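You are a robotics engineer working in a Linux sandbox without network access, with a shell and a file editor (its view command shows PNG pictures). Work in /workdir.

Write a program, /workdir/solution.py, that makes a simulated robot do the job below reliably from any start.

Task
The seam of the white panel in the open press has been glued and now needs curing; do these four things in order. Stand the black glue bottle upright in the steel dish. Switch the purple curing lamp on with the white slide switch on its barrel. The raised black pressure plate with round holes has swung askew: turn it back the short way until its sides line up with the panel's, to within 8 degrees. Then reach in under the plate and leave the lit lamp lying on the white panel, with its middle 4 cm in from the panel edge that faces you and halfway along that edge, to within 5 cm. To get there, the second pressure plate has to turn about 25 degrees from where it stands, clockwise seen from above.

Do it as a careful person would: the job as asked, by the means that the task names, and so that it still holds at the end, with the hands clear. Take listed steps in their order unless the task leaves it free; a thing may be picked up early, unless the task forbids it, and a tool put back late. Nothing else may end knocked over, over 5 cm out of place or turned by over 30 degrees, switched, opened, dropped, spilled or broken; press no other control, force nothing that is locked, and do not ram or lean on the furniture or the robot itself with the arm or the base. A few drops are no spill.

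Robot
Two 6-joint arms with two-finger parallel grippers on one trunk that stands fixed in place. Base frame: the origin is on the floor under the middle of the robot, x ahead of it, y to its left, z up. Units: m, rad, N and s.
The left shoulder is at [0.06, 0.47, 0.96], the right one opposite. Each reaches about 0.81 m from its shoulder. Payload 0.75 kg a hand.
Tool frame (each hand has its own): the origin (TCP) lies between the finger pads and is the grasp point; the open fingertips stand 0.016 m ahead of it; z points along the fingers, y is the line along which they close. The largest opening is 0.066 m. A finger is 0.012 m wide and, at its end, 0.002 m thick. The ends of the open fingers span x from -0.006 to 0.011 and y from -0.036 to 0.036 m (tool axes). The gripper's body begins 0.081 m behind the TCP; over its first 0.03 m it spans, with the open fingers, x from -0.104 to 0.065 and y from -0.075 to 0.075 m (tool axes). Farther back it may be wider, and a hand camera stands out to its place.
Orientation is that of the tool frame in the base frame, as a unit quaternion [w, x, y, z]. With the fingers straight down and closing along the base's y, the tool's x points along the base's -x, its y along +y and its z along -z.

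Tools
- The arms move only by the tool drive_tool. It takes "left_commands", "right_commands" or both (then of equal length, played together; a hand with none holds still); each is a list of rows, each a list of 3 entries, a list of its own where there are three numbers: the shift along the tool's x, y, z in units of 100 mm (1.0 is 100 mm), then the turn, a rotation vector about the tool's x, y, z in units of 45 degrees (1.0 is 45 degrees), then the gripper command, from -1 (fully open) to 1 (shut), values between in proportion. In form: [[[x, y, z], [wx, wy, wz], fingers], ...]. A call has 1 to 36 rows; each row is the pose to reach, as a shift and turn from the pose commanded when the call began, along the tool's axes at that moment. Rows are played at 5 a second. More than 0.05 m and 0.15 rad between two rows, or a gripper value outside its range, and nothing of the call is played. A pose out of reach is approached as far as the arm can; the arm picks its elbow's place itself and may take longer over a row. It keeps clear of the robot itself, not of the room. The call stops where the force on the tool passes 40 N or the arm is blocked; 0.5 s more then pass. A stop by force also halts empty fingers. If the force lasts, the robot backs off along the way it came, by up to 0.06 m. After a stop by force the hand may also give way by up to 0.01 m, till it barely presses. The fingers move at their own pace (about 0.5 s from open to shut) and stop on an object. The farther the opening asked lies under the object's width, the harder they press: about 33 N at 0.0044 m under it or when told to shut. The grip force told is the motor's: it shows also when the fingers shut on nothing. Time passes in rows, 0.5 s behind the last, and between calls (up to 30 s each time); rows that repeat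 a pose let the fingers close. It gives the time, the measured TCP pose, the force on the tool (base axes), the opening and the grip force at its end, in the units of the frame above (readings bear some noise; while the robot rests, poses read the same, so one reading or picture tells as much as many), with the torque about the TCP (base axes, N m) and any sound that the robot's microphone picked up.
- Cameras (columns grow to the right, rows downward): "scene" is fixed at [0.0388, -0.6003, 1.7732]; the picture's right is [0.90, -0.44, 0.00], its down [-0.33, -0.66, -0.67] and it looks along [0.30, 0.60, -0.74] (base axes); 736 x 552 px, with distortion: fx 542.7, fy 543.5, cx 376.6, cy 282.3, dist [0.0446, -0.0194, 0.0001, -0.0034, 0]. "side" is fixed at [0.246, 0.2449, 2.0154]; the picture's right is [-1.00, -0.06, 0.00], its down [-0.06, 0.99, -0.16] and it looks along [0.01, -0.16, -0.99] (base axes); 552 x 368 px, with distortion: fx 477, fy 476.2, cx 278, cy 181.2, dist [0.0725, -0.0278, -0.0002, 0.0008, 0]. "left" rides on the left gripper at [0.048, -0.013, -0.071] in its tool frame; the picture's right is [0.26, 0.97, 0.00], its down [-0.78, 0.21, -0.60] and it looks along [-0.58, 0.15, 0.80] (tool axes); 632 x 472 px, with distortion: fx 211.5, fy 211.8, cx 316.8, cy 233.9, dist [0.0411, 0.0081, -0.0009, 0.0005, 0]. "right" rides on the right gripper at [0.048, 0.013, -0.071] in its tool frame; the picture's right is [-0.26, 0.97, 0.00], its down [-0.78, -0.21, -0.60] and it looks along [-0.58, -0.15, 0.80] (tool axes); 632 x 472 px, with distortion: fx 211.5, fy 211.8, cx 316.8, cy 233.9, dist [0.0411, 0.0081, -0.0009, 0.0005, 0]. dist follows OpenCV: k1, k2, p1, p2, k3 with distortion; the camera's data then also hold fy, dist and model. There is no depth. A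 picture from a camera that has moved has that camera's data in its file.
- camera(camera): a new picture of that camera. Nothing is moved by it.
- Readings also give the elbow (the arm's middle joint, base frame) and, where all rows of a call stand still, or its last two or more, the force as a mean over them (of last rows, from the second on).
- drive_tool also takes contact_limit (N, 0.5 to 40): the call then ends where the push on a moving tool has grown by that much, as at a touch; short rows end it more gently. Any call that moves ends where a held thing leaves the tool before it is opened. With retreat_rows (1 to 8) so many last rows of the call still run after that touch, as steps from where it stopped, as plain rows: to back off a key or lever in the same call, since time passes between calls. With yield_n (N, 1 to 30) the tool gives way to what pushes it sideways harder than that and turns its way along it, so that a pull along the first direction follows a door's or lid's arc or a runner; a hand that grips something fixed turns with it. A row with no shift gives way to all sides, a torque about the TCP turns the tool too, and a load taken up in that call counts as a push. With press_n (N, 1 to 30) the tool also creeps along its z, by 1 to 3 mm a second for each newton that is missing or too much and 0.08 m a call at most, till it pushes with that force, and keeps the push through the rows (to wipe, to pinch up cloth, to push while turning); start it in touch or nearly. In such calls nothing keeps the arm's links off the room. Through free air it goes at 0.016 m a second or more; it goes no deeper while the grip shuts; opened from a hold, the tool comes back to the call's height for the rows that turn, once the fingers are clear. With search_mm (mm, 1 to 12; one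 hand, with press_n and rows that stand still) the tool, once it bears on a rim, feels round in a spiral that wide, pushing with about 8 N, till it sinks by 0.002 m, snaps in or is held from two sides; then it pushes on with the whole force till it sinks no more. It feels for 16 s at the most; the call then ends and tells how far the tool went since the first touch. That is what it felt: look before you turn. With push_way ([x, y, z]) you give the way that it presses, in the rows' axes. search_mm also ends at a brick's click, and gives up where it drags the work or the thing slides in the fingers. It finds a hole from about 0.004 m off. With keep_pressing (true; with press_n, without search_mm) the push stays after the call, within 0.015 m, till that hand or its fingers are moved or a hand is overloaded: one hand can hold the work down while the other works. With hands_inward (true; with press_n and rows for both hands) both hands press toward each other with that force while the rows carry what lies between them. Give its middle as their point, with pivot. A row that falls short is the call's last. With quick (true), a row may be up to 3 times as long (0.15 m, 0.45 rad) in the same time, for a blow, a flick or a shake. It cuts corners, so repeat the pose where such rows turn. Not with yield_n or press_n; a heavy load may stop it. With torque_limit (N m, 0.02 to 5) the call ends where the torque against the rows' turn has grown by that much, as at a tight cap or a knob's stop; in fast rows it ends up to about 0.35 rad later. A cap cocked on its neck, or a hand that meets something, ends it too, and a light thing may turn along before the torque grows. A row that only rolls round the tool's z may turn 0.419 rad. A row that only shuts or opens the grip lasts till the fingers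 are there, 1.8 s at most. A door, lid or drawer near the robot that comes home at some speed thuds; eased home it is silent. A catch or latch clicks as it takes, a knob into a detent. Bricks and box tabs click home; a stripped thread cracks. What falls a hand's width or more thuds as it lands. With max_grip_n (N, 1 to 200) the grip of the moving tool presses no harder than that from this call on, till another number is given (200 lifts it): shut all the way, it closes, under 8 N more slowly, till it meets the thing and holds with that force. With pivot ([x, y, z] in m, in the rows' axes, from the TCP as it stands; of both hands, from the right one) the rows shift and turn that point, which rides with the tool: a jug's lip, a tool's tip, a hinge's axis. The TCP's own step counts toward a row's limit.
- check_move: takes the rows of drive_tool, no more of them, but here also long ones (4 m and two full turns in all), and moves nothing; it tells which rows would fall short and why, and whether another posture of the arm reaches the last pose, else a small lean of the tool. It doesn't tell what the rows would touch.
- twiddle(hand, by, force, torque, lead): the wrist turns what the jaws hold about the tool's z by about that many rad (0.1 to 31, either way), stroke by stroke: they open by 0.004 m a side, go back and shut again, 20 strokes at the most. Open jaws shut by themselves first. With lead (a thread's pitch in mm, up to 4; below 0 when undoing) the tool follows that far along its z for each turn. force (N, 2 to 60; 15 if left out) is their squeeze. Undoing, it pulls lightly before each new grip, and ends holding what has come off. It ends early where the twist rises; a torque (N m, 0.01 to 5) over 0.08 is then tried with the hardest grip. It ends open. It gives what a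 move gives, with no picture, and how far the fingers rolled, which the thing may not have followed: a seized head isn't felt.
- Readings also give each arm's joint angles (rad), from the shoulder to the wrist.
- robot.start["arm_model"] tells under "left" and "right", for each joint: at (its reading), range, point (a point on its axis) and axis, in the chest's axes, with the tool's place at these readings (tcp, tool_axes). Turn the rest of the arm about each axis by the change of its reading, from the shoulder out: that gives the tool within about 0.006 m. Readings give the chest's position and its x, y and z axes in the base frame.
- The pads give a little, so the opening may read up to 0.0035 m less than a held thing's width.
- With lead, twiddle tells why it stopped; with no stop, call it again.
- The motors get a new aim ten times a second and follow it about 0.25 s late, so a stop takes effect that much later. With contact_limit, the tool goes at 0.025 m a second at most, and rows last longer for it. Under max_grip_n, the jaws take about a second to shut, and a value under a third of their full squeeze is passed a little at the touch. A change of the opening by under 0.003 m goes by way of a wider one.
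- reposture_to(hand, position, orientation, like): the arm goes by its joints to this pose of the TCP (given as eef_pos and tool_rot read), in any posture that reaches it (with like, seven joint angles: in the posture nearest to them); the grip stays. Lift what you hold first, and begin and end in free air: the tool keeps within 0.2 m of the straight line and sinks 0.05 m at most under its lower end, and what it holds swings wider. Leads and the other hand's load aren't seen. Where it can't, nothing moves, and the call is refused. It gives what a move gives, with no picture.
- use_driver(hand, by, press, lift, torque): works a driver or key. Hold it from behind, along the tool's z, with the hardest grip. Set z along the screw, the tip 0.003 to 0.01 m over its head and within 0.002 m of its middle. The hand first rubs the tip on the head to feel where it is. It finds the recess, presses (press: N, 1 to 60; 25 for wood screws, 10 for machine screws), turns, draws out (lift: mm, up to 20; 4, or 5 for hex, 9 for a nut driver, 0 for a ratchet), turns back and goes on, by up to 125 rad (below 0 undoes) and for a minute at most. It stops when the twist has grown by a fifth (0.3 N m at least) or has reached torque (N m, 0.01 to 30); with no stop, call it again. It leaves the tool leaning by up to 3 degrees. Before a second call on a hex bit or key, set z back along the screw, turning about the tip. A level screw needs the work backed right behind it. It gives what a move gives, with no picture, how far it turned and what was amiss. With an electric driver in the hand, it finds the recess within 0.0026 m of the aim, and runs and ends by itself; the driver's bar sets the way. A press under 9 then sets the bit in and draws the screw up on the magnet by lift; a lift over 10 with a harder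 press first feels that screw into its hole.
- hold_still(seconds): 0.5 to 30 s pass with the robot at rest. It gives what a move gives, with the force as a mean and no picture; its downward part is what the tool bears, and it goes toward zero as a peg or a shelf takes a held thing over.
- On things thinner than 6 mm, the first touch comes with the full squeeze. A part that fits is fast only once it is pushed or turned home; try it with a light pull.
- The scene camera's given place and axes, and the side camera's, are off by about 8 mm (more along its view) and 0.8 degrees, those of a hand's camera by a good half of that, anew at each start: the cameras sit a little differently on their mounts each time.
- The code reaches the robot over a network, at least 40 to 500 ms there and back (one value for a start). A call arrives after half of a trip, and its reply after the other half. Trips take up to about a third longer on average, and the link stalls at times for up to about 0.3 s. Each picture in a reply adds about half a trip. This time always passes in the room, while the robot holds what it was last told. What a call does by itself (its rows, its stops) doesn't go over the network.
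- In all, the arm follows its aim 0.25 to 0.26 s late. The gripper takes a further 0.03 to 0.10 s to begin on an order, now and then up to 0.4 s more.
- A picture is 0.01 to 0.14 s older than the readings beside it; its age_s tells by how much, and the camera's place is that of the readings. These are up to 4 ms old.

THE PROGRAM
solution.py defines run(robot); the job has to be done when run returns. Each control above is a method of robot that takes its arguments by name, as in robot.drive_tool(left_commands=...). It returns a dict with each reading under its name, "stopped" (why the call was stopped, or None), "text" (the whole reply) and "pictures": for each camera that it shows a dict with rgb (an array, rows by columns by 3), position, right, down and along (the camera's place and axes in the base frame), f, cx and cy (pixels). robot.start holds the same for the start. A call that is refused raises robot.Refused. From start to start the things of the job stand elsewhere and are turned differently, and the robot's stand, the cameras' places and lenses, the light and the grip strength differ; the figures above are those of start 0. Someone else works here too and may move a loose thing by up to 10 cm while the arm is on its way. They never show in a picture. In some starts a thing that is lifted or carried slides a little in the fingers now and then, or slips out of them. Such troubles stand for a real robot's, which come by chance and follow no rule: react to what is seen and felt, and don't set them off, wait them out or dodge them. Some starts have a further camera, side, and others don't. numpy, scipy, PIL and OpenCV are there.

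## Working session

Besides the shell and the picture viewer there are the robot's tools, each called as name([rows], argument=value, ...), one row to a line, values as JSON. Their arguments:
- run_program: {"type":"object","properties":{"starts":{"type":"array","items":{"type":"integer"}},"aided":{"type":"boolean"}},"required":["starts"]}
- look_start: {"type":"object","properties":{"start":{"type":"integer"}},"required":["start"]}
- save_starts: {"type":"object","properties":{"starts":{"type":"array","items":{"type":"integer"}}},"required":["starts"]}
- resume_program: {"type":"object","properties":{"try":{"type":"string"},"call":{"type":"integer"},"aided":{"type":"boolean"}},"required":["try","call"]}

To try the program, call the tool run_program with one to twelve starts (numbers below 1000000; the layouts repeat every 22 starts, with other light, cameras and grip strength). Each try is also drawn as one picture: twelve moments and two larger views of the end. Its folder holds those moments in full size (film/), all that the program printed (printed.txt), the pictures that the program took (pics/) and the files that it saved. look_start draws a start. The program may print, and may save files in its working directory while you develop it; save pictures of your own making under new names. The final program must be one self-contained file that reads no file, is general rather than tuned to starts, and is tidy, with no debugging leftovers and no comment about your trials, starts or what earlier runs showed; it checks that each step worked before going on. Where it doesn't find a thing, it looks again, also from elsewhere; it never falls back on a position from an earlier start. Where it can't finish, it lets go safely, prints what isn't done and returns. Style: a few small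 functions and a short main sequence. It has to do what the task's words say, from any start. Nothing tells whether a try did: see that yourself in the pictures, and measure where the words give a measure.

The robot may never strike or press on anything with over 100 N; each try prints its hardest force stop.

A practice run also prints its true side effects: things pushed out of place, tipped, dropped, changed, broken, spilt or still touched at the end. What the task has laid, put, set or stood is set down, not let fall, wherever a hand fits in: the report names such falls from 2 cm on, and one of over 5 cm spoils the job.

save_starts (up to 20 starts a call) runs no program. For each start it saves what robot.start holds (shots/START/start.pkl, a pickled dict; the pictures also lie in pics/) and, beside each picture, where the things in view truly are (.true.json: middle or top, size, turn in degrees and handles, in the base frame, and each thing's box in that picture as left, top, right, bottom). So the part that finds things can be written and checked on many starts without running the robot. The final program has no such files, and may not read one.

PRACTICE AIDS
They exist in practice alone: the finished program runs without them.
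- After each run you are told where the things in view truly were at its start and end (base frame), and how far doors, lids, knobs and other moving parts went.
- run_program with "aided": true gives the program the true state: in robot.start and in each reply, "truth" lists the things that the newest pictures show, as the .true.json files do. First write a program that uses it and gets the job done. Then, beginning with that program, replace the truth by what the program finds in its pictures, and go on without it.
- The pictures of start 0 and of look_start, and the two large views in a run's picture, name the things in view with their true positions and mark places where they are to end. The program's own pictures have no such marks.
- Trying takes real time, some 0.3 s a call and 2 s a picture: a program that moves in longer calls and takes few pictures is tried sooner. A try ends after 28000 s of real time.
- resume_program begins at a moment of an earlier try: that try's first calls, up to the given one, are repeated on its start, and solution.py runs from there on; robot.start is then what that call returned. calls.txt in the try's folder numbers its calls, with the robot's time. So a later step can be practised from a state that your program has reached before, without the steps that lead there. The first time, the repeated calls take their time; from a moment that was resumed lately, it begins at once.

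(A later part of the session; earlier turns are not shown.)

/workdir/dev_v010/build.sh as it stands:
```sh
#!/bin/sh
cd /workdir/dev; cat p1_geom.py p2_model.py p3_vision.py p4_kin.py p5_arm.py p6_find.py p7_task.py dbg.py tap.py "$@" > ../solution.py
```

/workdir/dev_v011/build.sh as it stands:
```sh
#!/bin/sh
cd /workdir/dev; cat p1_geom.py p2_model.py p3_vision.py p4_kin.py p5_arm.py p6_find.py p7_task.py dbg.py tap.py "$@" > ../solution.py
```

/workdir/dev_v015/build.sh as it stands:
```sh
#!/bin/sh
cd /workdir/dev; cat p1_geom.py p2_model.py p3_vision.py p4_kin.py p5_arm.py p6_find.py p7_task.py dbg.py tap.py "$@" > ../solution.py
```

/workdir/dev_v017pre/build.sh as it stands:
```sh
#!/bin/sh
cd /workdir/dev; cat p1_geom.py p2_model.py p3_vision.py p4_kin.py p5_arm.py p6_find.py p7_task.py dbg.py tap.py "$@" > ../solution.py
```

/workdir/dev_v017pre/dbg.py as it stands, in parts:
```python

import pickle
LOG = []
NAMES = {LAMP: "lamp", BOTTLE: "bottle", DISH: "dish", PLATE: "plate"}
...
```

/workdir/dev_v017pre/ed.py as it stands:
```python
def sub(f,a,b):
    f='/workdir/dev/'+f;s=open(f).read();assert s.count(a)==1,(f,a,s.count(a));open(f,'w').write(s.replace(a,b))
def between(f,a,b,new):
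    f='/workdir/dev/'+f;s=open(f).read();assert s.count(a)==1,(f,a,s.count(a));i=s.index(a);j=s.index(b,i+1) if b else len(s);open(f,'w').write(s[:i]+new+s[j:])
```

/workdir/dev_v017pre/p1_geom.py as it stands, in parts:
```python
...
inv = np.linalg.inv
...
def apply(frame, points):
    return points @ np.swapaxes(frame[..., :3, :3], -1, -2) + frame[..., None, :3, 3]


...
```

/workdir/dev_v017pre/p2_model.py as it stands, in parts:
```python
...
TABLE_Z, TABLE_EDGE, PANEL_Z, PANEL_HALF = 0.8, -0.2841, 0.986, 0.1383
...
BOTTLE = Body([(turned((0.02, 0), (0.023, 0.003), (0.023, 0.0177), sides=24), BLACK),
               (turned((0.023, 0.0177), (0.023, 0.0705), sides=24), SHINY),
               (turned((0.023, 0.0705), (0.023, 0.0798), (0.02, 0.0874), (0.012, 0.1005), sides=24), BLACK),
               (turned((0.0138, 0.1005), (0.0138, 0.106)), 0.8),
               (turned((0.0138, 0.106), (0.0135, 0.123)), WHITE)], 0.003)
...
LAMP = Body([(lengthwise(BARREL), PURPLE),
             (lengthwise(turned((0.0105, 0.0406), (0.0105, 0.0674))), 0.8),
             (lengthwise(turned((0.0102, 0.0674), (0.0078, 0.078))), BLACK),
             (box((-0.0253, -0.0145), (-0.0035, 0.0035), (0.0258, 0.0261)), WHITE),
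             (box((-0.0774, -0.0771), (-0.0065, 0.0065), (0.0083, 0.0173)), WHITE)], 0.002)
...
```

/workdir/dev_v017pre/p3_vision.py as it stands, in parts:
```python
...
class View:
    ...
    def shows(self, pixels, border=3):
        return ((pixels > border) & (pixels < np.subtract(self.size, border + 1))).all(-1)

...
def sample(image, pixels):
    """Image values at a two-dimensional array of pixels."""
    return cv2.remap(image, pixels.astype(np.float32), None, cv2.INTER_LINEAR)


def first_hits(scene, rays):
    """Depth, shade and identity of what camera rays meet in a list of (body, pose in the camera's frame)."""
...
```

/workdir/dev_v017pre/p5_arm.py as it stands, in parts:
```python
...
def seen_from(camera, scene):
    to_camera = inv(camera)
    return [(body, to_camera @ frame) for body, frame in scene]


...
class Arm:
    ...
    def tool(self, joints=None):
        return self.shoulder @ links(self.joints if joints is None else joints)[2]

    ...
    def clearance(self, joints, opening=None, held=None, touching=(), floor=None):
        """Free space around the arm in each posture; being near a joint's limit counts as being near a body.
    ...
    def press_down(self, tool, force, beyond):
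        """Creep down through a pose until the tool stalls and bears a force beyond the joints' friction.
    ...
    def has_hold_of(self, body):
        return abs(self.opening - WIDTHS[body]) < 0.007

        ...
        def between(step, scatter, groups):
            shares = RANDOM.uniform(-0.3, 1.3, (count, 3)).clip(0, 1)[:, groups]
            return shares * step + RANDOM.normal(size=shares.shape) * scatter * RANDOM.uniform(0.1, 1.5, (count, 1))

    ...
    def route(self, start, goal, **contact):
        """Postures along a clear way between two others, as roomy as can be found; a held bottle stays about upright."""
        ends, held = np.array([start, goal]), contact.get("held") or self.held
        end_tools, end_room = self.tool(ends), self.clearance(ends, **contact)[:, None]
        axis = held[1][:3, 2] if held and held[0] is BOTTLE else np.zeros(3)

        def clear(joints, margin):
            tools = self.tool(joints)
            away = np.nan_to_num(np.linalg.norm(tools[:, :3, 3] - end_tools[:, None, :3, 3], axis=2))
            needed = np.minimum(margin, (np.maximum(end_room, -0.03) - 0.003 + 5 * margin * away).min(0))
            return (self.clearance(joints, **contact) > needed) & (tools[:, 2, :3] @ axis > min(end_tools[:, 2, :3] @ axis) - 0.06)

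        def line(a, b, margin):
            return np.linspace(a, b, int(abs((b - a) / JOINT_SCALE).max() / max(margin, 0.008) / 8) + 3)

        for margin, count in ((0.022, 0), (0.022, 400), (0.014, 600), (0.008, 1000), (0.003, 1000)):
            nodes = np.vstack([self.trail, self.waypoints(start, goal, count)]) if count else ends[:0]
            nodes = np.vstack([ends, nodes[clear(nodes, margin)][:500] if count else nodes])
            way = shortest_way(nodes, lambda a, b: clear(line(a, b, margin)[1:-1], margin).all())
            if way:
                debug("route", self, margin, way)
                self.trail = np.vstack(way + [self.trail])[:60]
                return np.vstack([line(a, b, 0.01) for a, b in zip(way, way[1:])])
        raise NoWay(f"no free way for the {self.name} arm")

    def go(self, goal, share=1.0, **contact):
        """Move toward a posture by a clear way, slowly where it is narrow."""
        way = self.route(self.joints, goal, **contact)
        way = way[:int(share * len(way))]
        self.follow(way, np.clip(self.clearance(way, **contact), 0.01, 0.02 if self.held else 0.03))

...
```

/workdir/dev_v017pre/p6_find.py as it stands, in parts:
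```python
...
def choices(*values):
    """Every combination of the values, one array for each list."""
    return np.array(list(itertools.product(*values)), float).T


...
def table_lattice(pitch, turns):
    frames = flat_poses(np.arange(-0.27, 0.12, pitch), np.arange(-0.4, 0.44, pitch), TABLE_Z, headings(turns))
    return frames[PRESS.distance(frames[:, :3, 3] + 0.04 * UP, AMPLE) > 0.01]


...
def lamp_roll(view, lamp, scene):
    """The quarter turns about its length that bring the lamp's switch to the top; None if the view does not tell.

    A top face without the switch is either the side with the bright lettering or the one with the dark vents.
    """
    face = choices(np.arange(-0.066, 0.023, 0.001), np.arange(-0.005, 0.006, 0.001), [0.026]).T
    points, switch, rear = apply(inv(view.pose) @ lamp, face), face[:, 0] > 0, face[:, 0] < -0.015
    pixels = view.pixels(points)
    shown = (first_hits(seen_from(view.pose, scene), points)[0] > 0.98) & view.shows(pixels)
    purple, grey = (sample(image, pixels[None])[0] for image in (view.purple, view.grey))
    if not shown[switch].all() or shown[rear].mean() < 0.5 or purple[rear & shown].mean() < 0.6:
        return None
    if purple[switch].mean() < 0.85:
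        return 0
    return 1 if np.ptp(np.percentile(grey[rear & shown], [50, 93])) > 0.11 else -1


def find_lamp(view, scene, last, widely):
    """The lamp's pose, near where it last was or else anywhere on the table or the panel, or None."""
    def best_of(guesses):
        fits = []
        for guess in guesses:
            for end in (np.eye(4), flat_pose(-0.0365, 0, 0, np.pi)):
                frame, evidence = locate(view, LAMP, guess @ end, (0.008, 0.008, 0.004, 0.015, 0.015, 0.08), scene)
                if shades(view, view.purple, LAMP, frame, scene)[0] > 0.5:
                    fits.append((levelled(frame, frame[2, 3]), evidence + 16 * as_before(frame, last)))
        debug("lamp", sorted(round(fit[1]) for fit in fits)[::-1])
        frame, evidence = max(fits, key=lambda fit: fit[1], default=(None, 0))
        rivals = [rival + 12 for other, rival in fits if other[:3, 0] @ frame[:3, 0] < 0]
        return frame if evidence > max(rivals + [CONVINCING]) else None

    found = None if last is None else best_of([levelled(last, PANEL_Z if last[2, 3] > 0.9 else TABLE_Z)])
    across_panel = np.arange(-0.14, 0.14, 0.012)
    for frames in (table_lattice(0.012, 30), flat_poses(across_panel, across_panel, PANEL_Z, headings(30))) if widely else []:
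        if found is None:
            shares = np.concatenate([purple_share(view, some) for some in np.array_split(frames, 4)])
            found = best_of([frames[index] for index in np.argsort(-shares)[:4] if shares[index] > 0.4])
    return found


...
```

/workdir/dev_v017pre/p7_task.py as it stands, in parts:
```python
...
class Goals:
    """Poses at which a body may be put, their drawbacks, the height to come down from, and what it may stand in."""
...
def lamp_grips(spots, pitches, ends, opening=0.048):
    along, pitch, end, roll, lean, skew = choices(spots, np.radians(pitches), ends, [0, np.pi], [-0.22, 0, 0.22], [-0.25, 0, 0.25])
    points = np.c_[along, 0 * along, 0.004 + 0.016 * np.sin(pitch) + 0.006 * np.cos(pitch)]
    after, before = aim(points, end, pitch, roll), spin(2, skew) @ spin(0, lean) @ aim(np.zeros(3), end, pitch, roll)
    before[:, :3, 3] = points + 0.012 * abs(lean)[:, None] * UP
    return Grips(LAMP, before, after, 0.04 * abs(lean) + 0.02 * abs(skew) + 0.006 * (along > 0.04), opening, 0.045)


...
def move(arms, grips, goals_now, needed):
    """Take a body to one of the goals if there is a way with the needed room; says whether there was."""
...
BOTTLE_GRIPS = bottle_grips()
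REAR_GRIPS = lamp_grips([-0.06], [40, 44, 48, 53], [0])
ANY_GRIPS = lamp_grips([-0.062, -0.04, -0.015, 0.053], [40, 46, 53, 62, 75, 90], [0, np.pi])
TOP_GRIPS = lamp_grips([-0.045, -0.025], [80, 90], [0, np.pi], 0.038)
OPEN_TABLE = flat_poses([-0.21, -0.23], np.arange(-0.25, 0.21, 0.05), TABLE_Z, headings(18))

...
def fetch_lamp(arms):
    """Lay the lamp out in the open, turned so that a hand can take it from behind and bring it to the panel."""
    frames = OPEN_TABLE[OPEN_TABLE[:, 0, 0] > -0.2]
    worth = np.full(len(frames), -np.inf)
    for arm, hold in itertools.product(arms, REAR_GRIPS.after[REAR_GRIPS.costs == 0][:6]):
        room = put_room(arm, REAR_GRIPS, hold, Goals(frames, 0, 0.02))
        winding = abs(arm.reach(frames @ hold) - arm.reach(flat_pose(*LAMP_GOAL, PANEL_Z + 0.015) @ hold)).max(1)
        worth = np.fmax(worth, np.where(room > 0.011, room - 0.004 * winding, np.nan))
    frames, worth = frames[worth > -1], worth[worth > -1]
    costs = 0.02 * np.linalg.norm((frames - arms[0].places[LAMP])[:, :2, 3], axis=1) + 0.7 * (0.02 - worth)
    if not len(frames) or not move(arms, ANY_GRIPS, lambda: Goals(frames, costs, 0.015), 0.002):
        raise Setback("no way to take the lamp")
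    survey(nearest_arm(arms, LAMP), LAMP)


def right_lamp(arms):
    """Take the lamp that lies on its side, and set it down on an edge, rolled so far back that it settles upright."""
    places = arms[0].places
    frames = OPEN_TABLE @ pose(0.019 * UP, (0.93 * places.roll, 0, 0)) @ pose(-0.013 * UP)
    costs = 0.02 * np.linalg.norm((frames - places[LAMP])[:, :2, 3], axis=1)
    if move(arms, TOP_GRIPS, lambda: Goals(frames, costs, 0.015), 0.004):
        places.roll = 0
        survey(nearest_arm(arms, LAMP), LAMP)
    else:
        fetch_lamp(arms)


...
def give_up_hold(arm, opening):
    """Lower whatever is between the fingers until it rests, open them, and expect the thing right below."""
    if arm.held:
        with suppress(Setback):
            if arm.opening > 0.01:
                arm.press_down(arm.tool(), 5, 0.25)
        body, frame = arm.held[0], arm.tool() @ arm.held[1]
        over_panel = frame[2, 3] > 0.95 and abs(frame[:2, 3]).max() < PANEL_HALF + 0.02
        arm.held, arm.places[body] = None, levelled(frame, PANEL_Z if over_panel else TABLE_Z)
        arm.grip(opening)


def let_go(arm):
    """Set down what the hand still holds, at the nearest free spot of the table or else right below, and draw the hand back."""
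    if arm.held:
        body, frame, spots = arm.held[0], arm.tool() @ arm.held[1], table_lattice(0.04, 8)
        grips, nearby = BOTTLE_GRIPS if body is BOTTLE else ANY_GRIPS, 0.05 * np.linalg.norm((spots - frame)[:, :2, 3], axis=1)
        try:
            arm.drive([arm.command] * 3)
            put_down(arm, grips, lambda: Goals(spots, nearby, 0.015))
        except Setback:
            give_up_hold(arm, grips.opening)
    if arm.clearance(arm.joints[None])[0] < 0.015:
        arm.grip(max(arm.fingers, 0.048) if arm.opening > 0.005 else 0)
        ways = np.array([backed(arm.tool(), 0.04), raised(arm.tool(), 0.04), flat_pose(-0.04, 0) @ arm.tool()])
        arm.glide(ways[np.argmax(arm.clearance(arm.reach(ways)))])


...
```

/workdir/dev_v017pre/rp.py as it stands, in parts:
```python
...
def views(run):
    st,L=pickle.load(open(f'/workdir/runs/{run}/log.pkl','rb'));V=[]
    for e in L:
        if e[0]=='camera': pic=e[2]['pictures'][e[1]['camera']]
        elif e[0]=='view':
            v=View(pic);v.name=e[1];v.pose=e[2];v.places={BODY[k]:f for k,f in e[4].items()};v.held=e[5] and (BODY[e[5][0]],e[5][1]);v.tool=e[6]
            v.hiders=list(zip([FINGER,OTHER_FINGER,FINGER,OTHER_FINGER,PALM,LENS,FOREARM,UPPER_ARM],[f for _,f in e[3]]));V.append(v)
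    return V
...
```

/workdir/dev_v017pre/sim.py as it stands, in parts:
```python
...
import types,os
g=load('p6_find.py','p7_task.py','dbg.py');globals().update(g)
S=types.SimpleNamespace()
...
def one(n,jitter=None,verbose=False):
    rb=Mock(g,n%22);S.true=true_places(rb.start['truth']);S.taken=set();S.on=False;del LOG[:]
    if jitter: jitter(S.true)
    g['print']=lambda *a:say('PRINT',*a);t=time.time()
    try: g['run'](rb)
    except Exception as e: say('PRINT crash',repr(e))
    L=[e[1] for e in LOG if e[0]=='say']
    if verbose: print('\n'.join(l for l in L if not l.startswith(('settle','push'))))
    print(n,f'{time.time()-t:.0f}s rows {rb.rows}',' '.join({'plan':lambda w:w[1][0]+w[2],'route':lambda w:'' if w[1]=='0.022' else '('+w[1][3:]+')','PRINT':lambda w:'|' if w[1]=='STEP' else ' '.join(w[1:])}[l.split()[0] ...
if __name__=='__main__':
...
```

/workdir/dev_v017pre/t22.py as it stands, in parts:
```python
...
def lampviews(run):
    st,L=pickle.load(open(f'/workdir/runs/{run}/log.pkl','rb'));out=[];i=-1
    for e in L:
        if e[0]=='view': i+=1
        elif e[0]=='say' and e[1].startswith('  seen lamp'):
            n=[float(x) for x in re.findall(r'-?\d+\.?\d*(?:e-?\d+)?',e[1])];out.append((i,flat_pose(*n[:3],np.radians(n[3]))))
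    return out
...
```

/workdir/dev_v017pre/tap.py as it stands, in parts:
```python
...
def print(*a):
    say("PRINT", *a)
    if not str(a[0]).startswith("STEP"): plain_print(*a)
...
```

```bash
cd /workdir/dev; export OMP_NUM_THREADS=1 OPENBLAS_NUM_THREADS=1; cat > e1.py <<'E'
from ed import *
between('p6_find.py','    face = choices(','def find_lamp','''    face = choices(np.arange(-0.04, 0.023, 0.001), np.arange(-0.003, 0.004, 0.001), [0.026]).T
    marked, plain, switch = face[:, 0] < -0.02, abs(face[:, 0] + 0.007) < 0.006, face[:, 0] > 0
    points = apply(inv(view.pose) @ lamp, face)
    pixels = view.pixels(points)
    purple, grey = (sample(image, pixels[None])[0] for image in (view.purple, view.grey))
    shown = view.shows(pixels) & (first_hits(seen_from(view.pose, scene), points)[0] > 0.98)
    if not shown.all() or purple.mean() < 0.2:
        return None
    return 0 if purple[switch].mean() < 0.85 else np.sign(grey[marked].mean() - grey[plain].mean())


''')
sub('p7_task.py','0.006 * (along > 0.04), opening','0.04 * abs(along) + 0.01 * (along > 0.04), opening')
sub('p7_task.py','''ANY_GRIPS = lamp_grips([-0.062, -0.04, -0.015, 0.053], [40, 46, 53, 62, 75, 90], [0, np.pi])
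TOP_GRIPS = lamp_grips([-0.045, -0.025], [80, 90], [0, np.pi], 0.038)
''','''ANY_GRIPS = lamp_grips([-0.062, -0.04, -0.015, 0.01, 0.028, 0.058], [40, 46, 53, 62, 75, 90], [0, np.pi])
SIDE_GRIPS = lamp_grips([-0.062, -0.04, -0.015, 0.058], [40, 46, 53, 62, 75, 90], [0, np.pi])
TOP_GRIPS = lamp_grips([-0.035, -0.018], [80, 90], [0, np.pi], 0.038)
''')
sub('p7_task.py','''    frames = OPEN_TABLE[OPEN_TABLE[:, 0, 0] > -0.2]
''','''    places, frames = arms[0].places, OPEN_TABLE[OPEN_TABLE[:, 0, 0] > -0.2]
''')
sub('p7_task.py','(frames - arms[0].places[LAMP])','(frames - places[LAMP])')
sub('p7_task.py','not move(arms, ANY_GRIPS, lambda','not move(arms, SIDE_GRIPS if places.roll else ANY_GRIPS, lambda')
sub('p7_task.py','arm.press_down(arm.tool(), 5, 0.25)','arm.press_down(arm.tool(), 5, arm.tool()[2, 3] - TABLE_Z - 0.01)')
sub('p7_task.py','''        body, frame, spots = arm.held[0], arm.tool() @ arm.held[1], table_lattice(0.04, 8)
        grips, nearby = BOTTLE_GRIPS if body is BOTTLE else ANY_GRIPS, 0.05 * np.linalg.norm((spots - frame)[:, :2, 3], axis=1)
''','''        grips = BOTTLE_GRIPS if arm.held[0] is BOTTLE else ANY_GRIPS
        nearby = 0.05 * np.linalg.norm((OPEN_TABLE - arm.tool())[:, :2, 3], axis=1)
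''')
sub('p7_task.py','Goals(spots, nearby, 0.015)','Goals(OPEN_TABLE, nearby, 0.015)')
sub('p5_arm.py','WIDTHS[body]) < 0.007','WIDTHS[body]) < 0.009')
sub('p5_arm.py','((0.022, 0), (0.022, 400), (0.014, 600)','((0.029, 0), (0.029, 400), (0.02, 400), (0.014, 600)')
sub('p5_arm.py','np.clip(self.clearance(way, **contact), 0.01, 0.02 if self.held else 0.03)','np.maximum(0.7 * self.clearance(way, **contact), 0.009)')
sub('sim.py',"'' if w[1]=='0.022'","'' if w[1]=='0.029'")
sub('sim.py',"w[1][3:]","w[1][2:]")
sub('dbg.py','import pickle\n','import pickle, warnings\nwarnings.filterwarnings("ignore", "Gimbal")\n')
E
python3 e1.py; (timeout 570 python3 sim.py 0 1 2 3 4 5 6 7 8 9 10 > s1.txt 2>&1 &  timeout 570 python3 sim.py 11 12 13 14 15 16 17 18 19 20 21 > s2.txt 2>&1; wait); cat s1.txt s2.txt
```

```text
0 6s rows 538 | | l37    | r20  | l30  | Setback: no way to take the lamp. Setback: no way to take the lamp. Setback: no way to take the lamp. Setback: no way to take the lamp. Setback: no way to take the lamp. Setback: no way to take the lamp. Setback: no way to take the lamp. Setback: no way to take the lamp. Setback: no way to take the lamp. Setback: no way to take the lamp. Not done: laying the lamp on the panel
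1 11s rows 251 | | (02) l16   | l-17 Setback: no way to take the lamp. l-17 Setback: no way to take the lamp. l-17 Setback: no way to take the lamp. l-17 Setback: no way to take the lamp. l-17 Setback: no way to take the lamp. l-17 Setback: no way to take the lamp. l-17 Setback: no way to take the lamp. l-17 Setback: no way to take the lamp. l-17 Setback: no way to take the lamp. l-17 Setback: no way to take the lamp. Not done: switching the lamp on; lining the plate up with the panel; laying the lamp on the panel
2 10s rows 426 | | (014) l19  (02)  | r16 | r30  | Setback: no way to take the lamp. Setback: no way to take the lamp. Setback: no way to take the lamp. Setback: no way to take the lamp. Setback: no way to take the lamp. Setback: no way to take the lamp. Setback: no way to take the lamp. Setback: no way to take the lamp. Setback: no way to take the lamp. Setback: no way to take the lamp. Not done: laying the lamp on the panel
3 9s rows 524 | | (014) l23  (02)  | l22 | l30  | Setback: no way to take the lamp. Setback: no way to take the lamp. Setback: no way to take the lamp. Setback: no way to take the lamp. Setback: no way to take the lamp. Setback: no way to take the lamp. Setback: no way to take the lamp. Setback: no way to take the lamp. Setback: no way to take the lamp. Setback: no way to take the lamp. Not done: laying the lamp on the panel 
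4 12s rows 293 | | l33  (02)  | l-31 Setback: no way to take the lamp. l-31 Setback: no way to take the lamp. l-31 Setback: no way to take the lamp. l-31 Setback: no way to take the lamp. l-31 Setback: no way to take the lamp. l-31 Setback: no way to take the lamp. l-31 Setback: no way to take the lamp. l-31 Setback: no way to take the lamp. l-31 Setback: no way to take the lamp. l-31 Setback: no way to take the lamp. Not done: switching the lamp on; lining the plate up with the panel; laying the lamp on the panel
5 10s rows 213 | | l37   | l-9 Setback: no way to take the lamp. l-9 Setback: no way to take the lamp. l-9 Setback: no way to take the lamp. l-9 Setback: no way to take the lamp. l-9 Setback: no way to take the lamp. l-9 Setback: no way to take the lamp. l-9 Setback: no way to take the lamp. l-9 Setback: no way to take the lamp. l-9 Setback: no way to take the lamp. l-9 Setback: no way to take the lamp. Not done: switching the lamp on; lining the plate up with the panel; laying the lamp on the panel
6 11s rows 249 | | (02) l17  (02)  | l-1000 Setback: no way to take the lamp. l-1000 Setback: no way to take the lamp. l-1000 Setback: no way to take the lamp. l-1000 Setback: no way to take the lamp. l-1000 Setback: no way to take the lamp. l-1000 Setback: no way to take the lamp. l-1000 Setback: no way to take the lamp. l-1000 Setback: no way to take the lamp. l-1000 Setback: no way to take the lamp. l-1000 Setback: no way to take the lamp. Not done: switching the lamp on; lining the plate up with the panel; laying the lamp on the panel
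7 7s rows 601 | | l17    | r30 | r30  | Setback: no way to take the lamp. Setback: no way to take the lamp. Setback: no way to take the lamp. Setback: no way to take the lamp. Setback: no way to take the lamp. Setback: no way to take the lamp. Setback: no way to take the lamp. Setback: no way to take the lamp. Setback: no way to take the lamp. Setback: no way to take the lamp. Not done: laying the lamp on the panel 
8 6s rows 502 | | l37   | r15 | l30  | Setback: no way to take the lamp. Setback: no way to take the lamp. Setback: no way to take the lamp. Setback: no way to take the lamp. Setback: no way to take the lamp. Setback: no way to take the lamp. Setback: no way to take the lamp. Setback: no way to take the lamp. Setback: no way to take the lamp. Setback: no way to take the lamp. Not done: laying the lamp on the panel
9 9s rows 209 | | l37   | l-1000 Setback: no way to take the lamp. l-1000 Setback: no way to take the lamp. l-1000 Setback: no way to take the lamp. l-1000 Setback: no way to take the lamp. l-1000 Setback: no way to take the lamp. l-1000 Setback: no way to take the lamp. l-1000 Setback: no way to take the lamp. l-1000 Setback: no way to take the lamp. l-1000 Setback: no way to take the lamp. l-1000 Setback: no way to take the lamp. Not done: switching the lamp on; lining the plate up with the panel; laying the lamp on the panel
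10 10s rows 556 | | (014) l32    | r30 | l30  | Setback: no way to take the lamp. Setback: no way to take the lamp. Setback: no way to take the lamp. Setback: no way to take the lamp. Setback: no way to take the lamp. Setback: no way to take the lamp. Setback: no way to take the lamp. Setback: no way to take the lamp. Setback: no way to take the lamp. Setback: no way to take the lamp. Not done: laying the lamp on the panel
11 12s rows 295 | | (02) l21  (02)   | l-1000 Setback: no way to take the lamp. l-1000 Setback: no way to take the lamp. l-1000 Setback: no way to take the lamp. l-1000 Setback: no way to take the lamp. l-1000 Setback: no way to take the lamp. l-1000 Setback: no way to take the lamp. l-1000 Setback: no way to take the lamp. l-1000 Setback: no way to take the lamp. l-1000 Setback: no way to take the lamp. l-1000 Setback: no way to take the lamp. Not done: switching the lamp on; lining the plate up with the panel; laying the lamp on the panel
12 6s rows 550 | | l37    | r13 | l30  | Setback: no way to take the lamp. Setback: no way to take the lamp. Setback: no way to take the lamp. Setback: no way to take the lamp. Setback: no way to take the lamp. Setback: no way to take the lamp. Setback: no way to take the lamp. Setback: no way to take the lamp. Setback: no way to take the lamp. Setback: no way to take the lamp. Not done: laying the lamp on the panel
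13 8s rows 459 | | (02) l20  (02)  | r21 | r30 | Setback: no way to take the lamp. Setback: no way to take the lamp. Setback: no way to take the lamp. Setback: no way to take the lamp. Setback: no way to take the lamp. Setback: no way to take the lamp. Setback: no way to take the lamp. Setback: no way to take the lamp. Setback: no way to take the lamp. Setback: no way to take the lamp. Not done: laying the lamp on the panel
14 6s rows 516 | | l37   | r30 | l30  | Setback: no way to take the lamp. Setback: no way to take the lamp. Setback: no way to take the lamp. Setback: no way to take the lamp. Setback: no way to take the lamp. Setback: no way to take the lamp. Setback: no way to take the lamp. Setback: no way to take the lamp. Setback: no way to take the lamp. Setback: no way to take the lamp. Not done: laying the lamp on the panel
15 6s rows 559 | | l37   | r21 | l30  | Setback: no way to take the lamp. Setback: no way to take the lamp. Setback: no way to take the lamp. Setback: no way to take the lamp. Setback: no way to take the lamp. Setback: no way to take the lamp. Setback: no way to take the lamp. Setback: no way to take the lamp. Setback: no way to take the lamp. Setback: no way to take the lamp. Not done: laying the lamp on the panel
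16 10s rows 237 | | l17   | l-1000 Setback: no way to take the lamp. l-1000 Setback: no way to take the lamp. l-1000 Setback: no way to take the lamp. l-1000 Setback: no way to take the lamp. l-1000 Setback: no way to take the lamp. l-1000 Setback: no way to take the lamp. l-1000 Setback: no way to take the lamp. l-1000 Setback: no way to take the lamp. l-1000 Setback: no way to take the lamp. l-1000 Setback: no way to take the lamp. Not done: switching the lamp on; lining the plate up with the panel; laying the lamp on the panel
17 6s rows 536 | | l37   | l11  | l30  | Setback: no way to take the lamp. Setback: no way to take the lamp. Setback: no way to take the lamp. Setback: no way to take the lamp. Setback: no way to take the lamp. Setback: no way to take the lamp. Setback: no way to take the lamp. Setback: no way to take the lamp. Setback: no way to take the lamp. Setback: no way to take the lamp. Not done: laying the lamp on the panel
18 11s rows 707 | | (02) l6 (02) (02) | r20  | l30  | (02) r12 (02) | | | | |
19 11s rows 609 | | l32    | r30 | r30 | (014) r17 (014) | | | | |
20 11s rows 518 | | (008) l13  (008)  | r30 | r30 | Setback: no way to take the lamp. Setback: no way to take the lamp. Setback: no way to take the lamp. Setback: no way to take the lamp. Setback: no way to take the lamp. Setback: no way to take the lamp. Setback: no way to take the lamp. Setback: no way to take the lamp. Setback: no way to take the lamp. Setback: no way to take the lamp. Not done: laying the lamp on the panel
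21 7s rows 559 | | l37    | r25 | l30  | Setback: no way to take the lamp. Setback: no way to take the lamp. Setback: no way to take the lamp. Setback: no way to take the lamp. Setback: no way to take the lamp. Setback: no way to take the lamp. Setback: no way to take the lamp. Setback: no way to take the lamp. Setback: no way to take the lamp. Setback: no way to take the lamp. Not done: laying the lamp on the panel
```

```bash
cd /workdir/dev; export OMP_NUM_THREADS=1 OPENBLAS_NUM_THREADS=1; cat > t24.py <<'E'
from t22 import *
side=lambda run,i:(run=='016_start8' and i>=27) or (run=='016_start15' and i in (15,16,17,20,21,22,25,26,27,32,33,34,37,38,39,44)) or (run=='016_start4' and i in(37,38,39,44,45,46,50,51,52,58))
from collections import Counter
C=Counter()
for d in sorted(glob.glob('/workdir/runs/01[1-7]_start*')):
    run=d.split('/')[-1];V=views(run);o=[]
    for i,f in lampviews(run):
        v=V[i];sc=[it for it in v.places.items() if it[0] is not LAMP]+v.hiders
        r=lamp_roll(v,f,sc);o.append({None:'.',0:'0',1:'+',-1:'-'}[r])
    if run>'016' or '+' in o or '-' in o: print(run,''.join(o))
    else: C.update(o)
print(C)
E
timeout 570 python3 t24.py
```

```text
016_start15 .0.00000.--------.-------
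016_start4 .000000.00.0..0..++++.+++.+
016_start8 00.00000.00.00.++.++.++.++.++.
017_start0 000.
017_start10 00000++++000..0000.--------00000000.00000
017_start7 00000+++++++++++00000000----.-----.-00000000.00000
Counter({'0': 186, '.': 76})
```

```bash
cd /workdir/dev; export OMP_NUM_THREADS=1 OPENBLAS_NUM_THREADS=1; cat > e1.py <<'E'
from ed import *
sub('p7_task.py','REAR_GRIPS.after[REAR_GRIPS.costs == 0][:6]','REAR_GRIPS.after[REAR_GRIPS.costs == REAR_GRIPS.costs.min()][:6]')
sub('sim.py',".replace('  ',' '),flush",".replace('  ',' ')[:200],flush")
E
python3 e1.py; (timeout 570 python3 sim.py 0 1 2 3 4 5 6 7 8 9 10 > s1.txt 2>&1 &  timeout 570 python3 sim.py 11 12 13 14 15 16 17 18 19 20 21 > s2.txt 2>&1; wait); cat s1.txt s2.txt
```

```text
0 12s rows 794 | | l37    | r20  | l30  | r21   (02) r16   | | | | |
1 15s rows 862 | | l16   | l-17 (014) r10 (02)  r27  | l30  | r9  | | | | |
2 21s rows 721 | | (014) l19 (014)  | r16 | r30  | (008) r13 (014)   r11  | | | | | 
3 13s rows 813 | | (02) l23    | l22 | l30  |  l5  r11  | | | | |
4 22s rows 928 | | (003) l33  (014)  | l-31 (02) r8  (02) r30 | l30  | (02) r16 (02) | | | | |
5 9s rows 705 | | l37   | l-9 r10   r30 | l30 | r16  | | | | |
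6 16s rows 851 | | (02) l17  (02)  | l-1000 (014) r15 (02) r27  | r30 | r8  | | | | | 
7 11s rows 792 | | (02) l17  (02)  | r30 | r30  | r27   r16  | | | | | 
8 10s rows 674 | | l37   | r15  | l30  | r18  r11  | | | | |
9 17s rows 775 | | l37   | l-1000 (014) r18 (02) r30  | r30  |  r11   | | | | | 
10 14s rows 753 | | l32    | r30 | l30  | r24  r11  | | | | | 
11 12s rows 841 | | (02) l21  (02)   | l-1000 r13  r27 | r30  | r9   | | | | | 
12 13s rows 815 | | l37   | r13 | l30  | r17   (02) r16  | | | | |
13 14s rows 690 | | (02) l20  (02)  | r21 | r30 | r26 (02)  r16   | | | | |
14 12s rows 753 | | l37   | r30  | l30  | r28   r16   | | | | |
15 12s rows 797 | | l37    | r21 | l30  | r17    r16   | | | | | 
16 9s rows 845 | | l17   | l-1000 r-3  r30 | l30  | r9   | | | | |
17 12s rows 788 | | l37   | l11  | l30  | r11    r16  | | | | |
18 8s rows 715 | | l6    | r20 | l30  | (02) r12 (02) | | | | |
19 9s rows 608 | | l32    | r30 | r30 | (014) r17 (014) | | | | |
20 14s rows 746 | | l13  (008)  | r30 | r30 | (02) r14 (02)  r16  | | | | | 
21 11s rows 771 | | l37    | r25 | l30  | r26  (02) r16  | | | | |
```

```bash
cd /workdir/dev; ./build.sh; rm -rf /workdir/dev_v017pre /workdir/dev_v010; cp -r /workdir/dev /workdir/dev_v018; cat ev.py
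```

```text
# ev.py RUN.. : per try: looks, rejected looks, big corrections, jumps of things between sightings, misses, peak force
import pickle,sys,glob,re,numpy as np
for pat in sys.argv[1:]:
  for d in sorted(glob.glob(f'/workdir/runs/{pat}*')):
    L=open(d+'/say.txt').read().split('\n');last={};out=[];n=-1;big=[]
    for l in L:
        w=l.split()
        if l.startswith('look'):
            n=int(w[1])
            if float(w[-4])>9 and n>1: big.append(f'{n}:{w[-4]}/{w[-2]}/{w[-1]}')
        if l.startswith('grip'): last.pop('bottle' if float(w[1])>.035 else 'lamp',None)
        m=re.match(r'  seen (lamp|dish|bottle) \[(.*)\]',l)
        if m:
            p=np.array(m[2].split(),float)
            if m[1] in last and np.linalg.norm(p-last[m[1]])>.016: out.append(f'{n}:{m[1]}{np.round((p-last[m[1]])*1000).astype(int).tolist()}')
            last[m[1]]=p
        if l.startswith('switch'): out.append('sw'+w[1])
        if l.startswith('down'): out.append('dn'+re.findall(r'[-\d.]+',l)[2]+'/'+w[-1])
    st,G=pickle.load(open(d+'/log.pkl','rb'))
    F=max(np.linalg.norm(e[2][h+'_contact_force']) for e in G if e[0]=='drive_tool' for h in('left','right'))
    print(d[14:],n+1,f'F{F:.0f}',' '.join(out),'| big',' '.join(big))
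```

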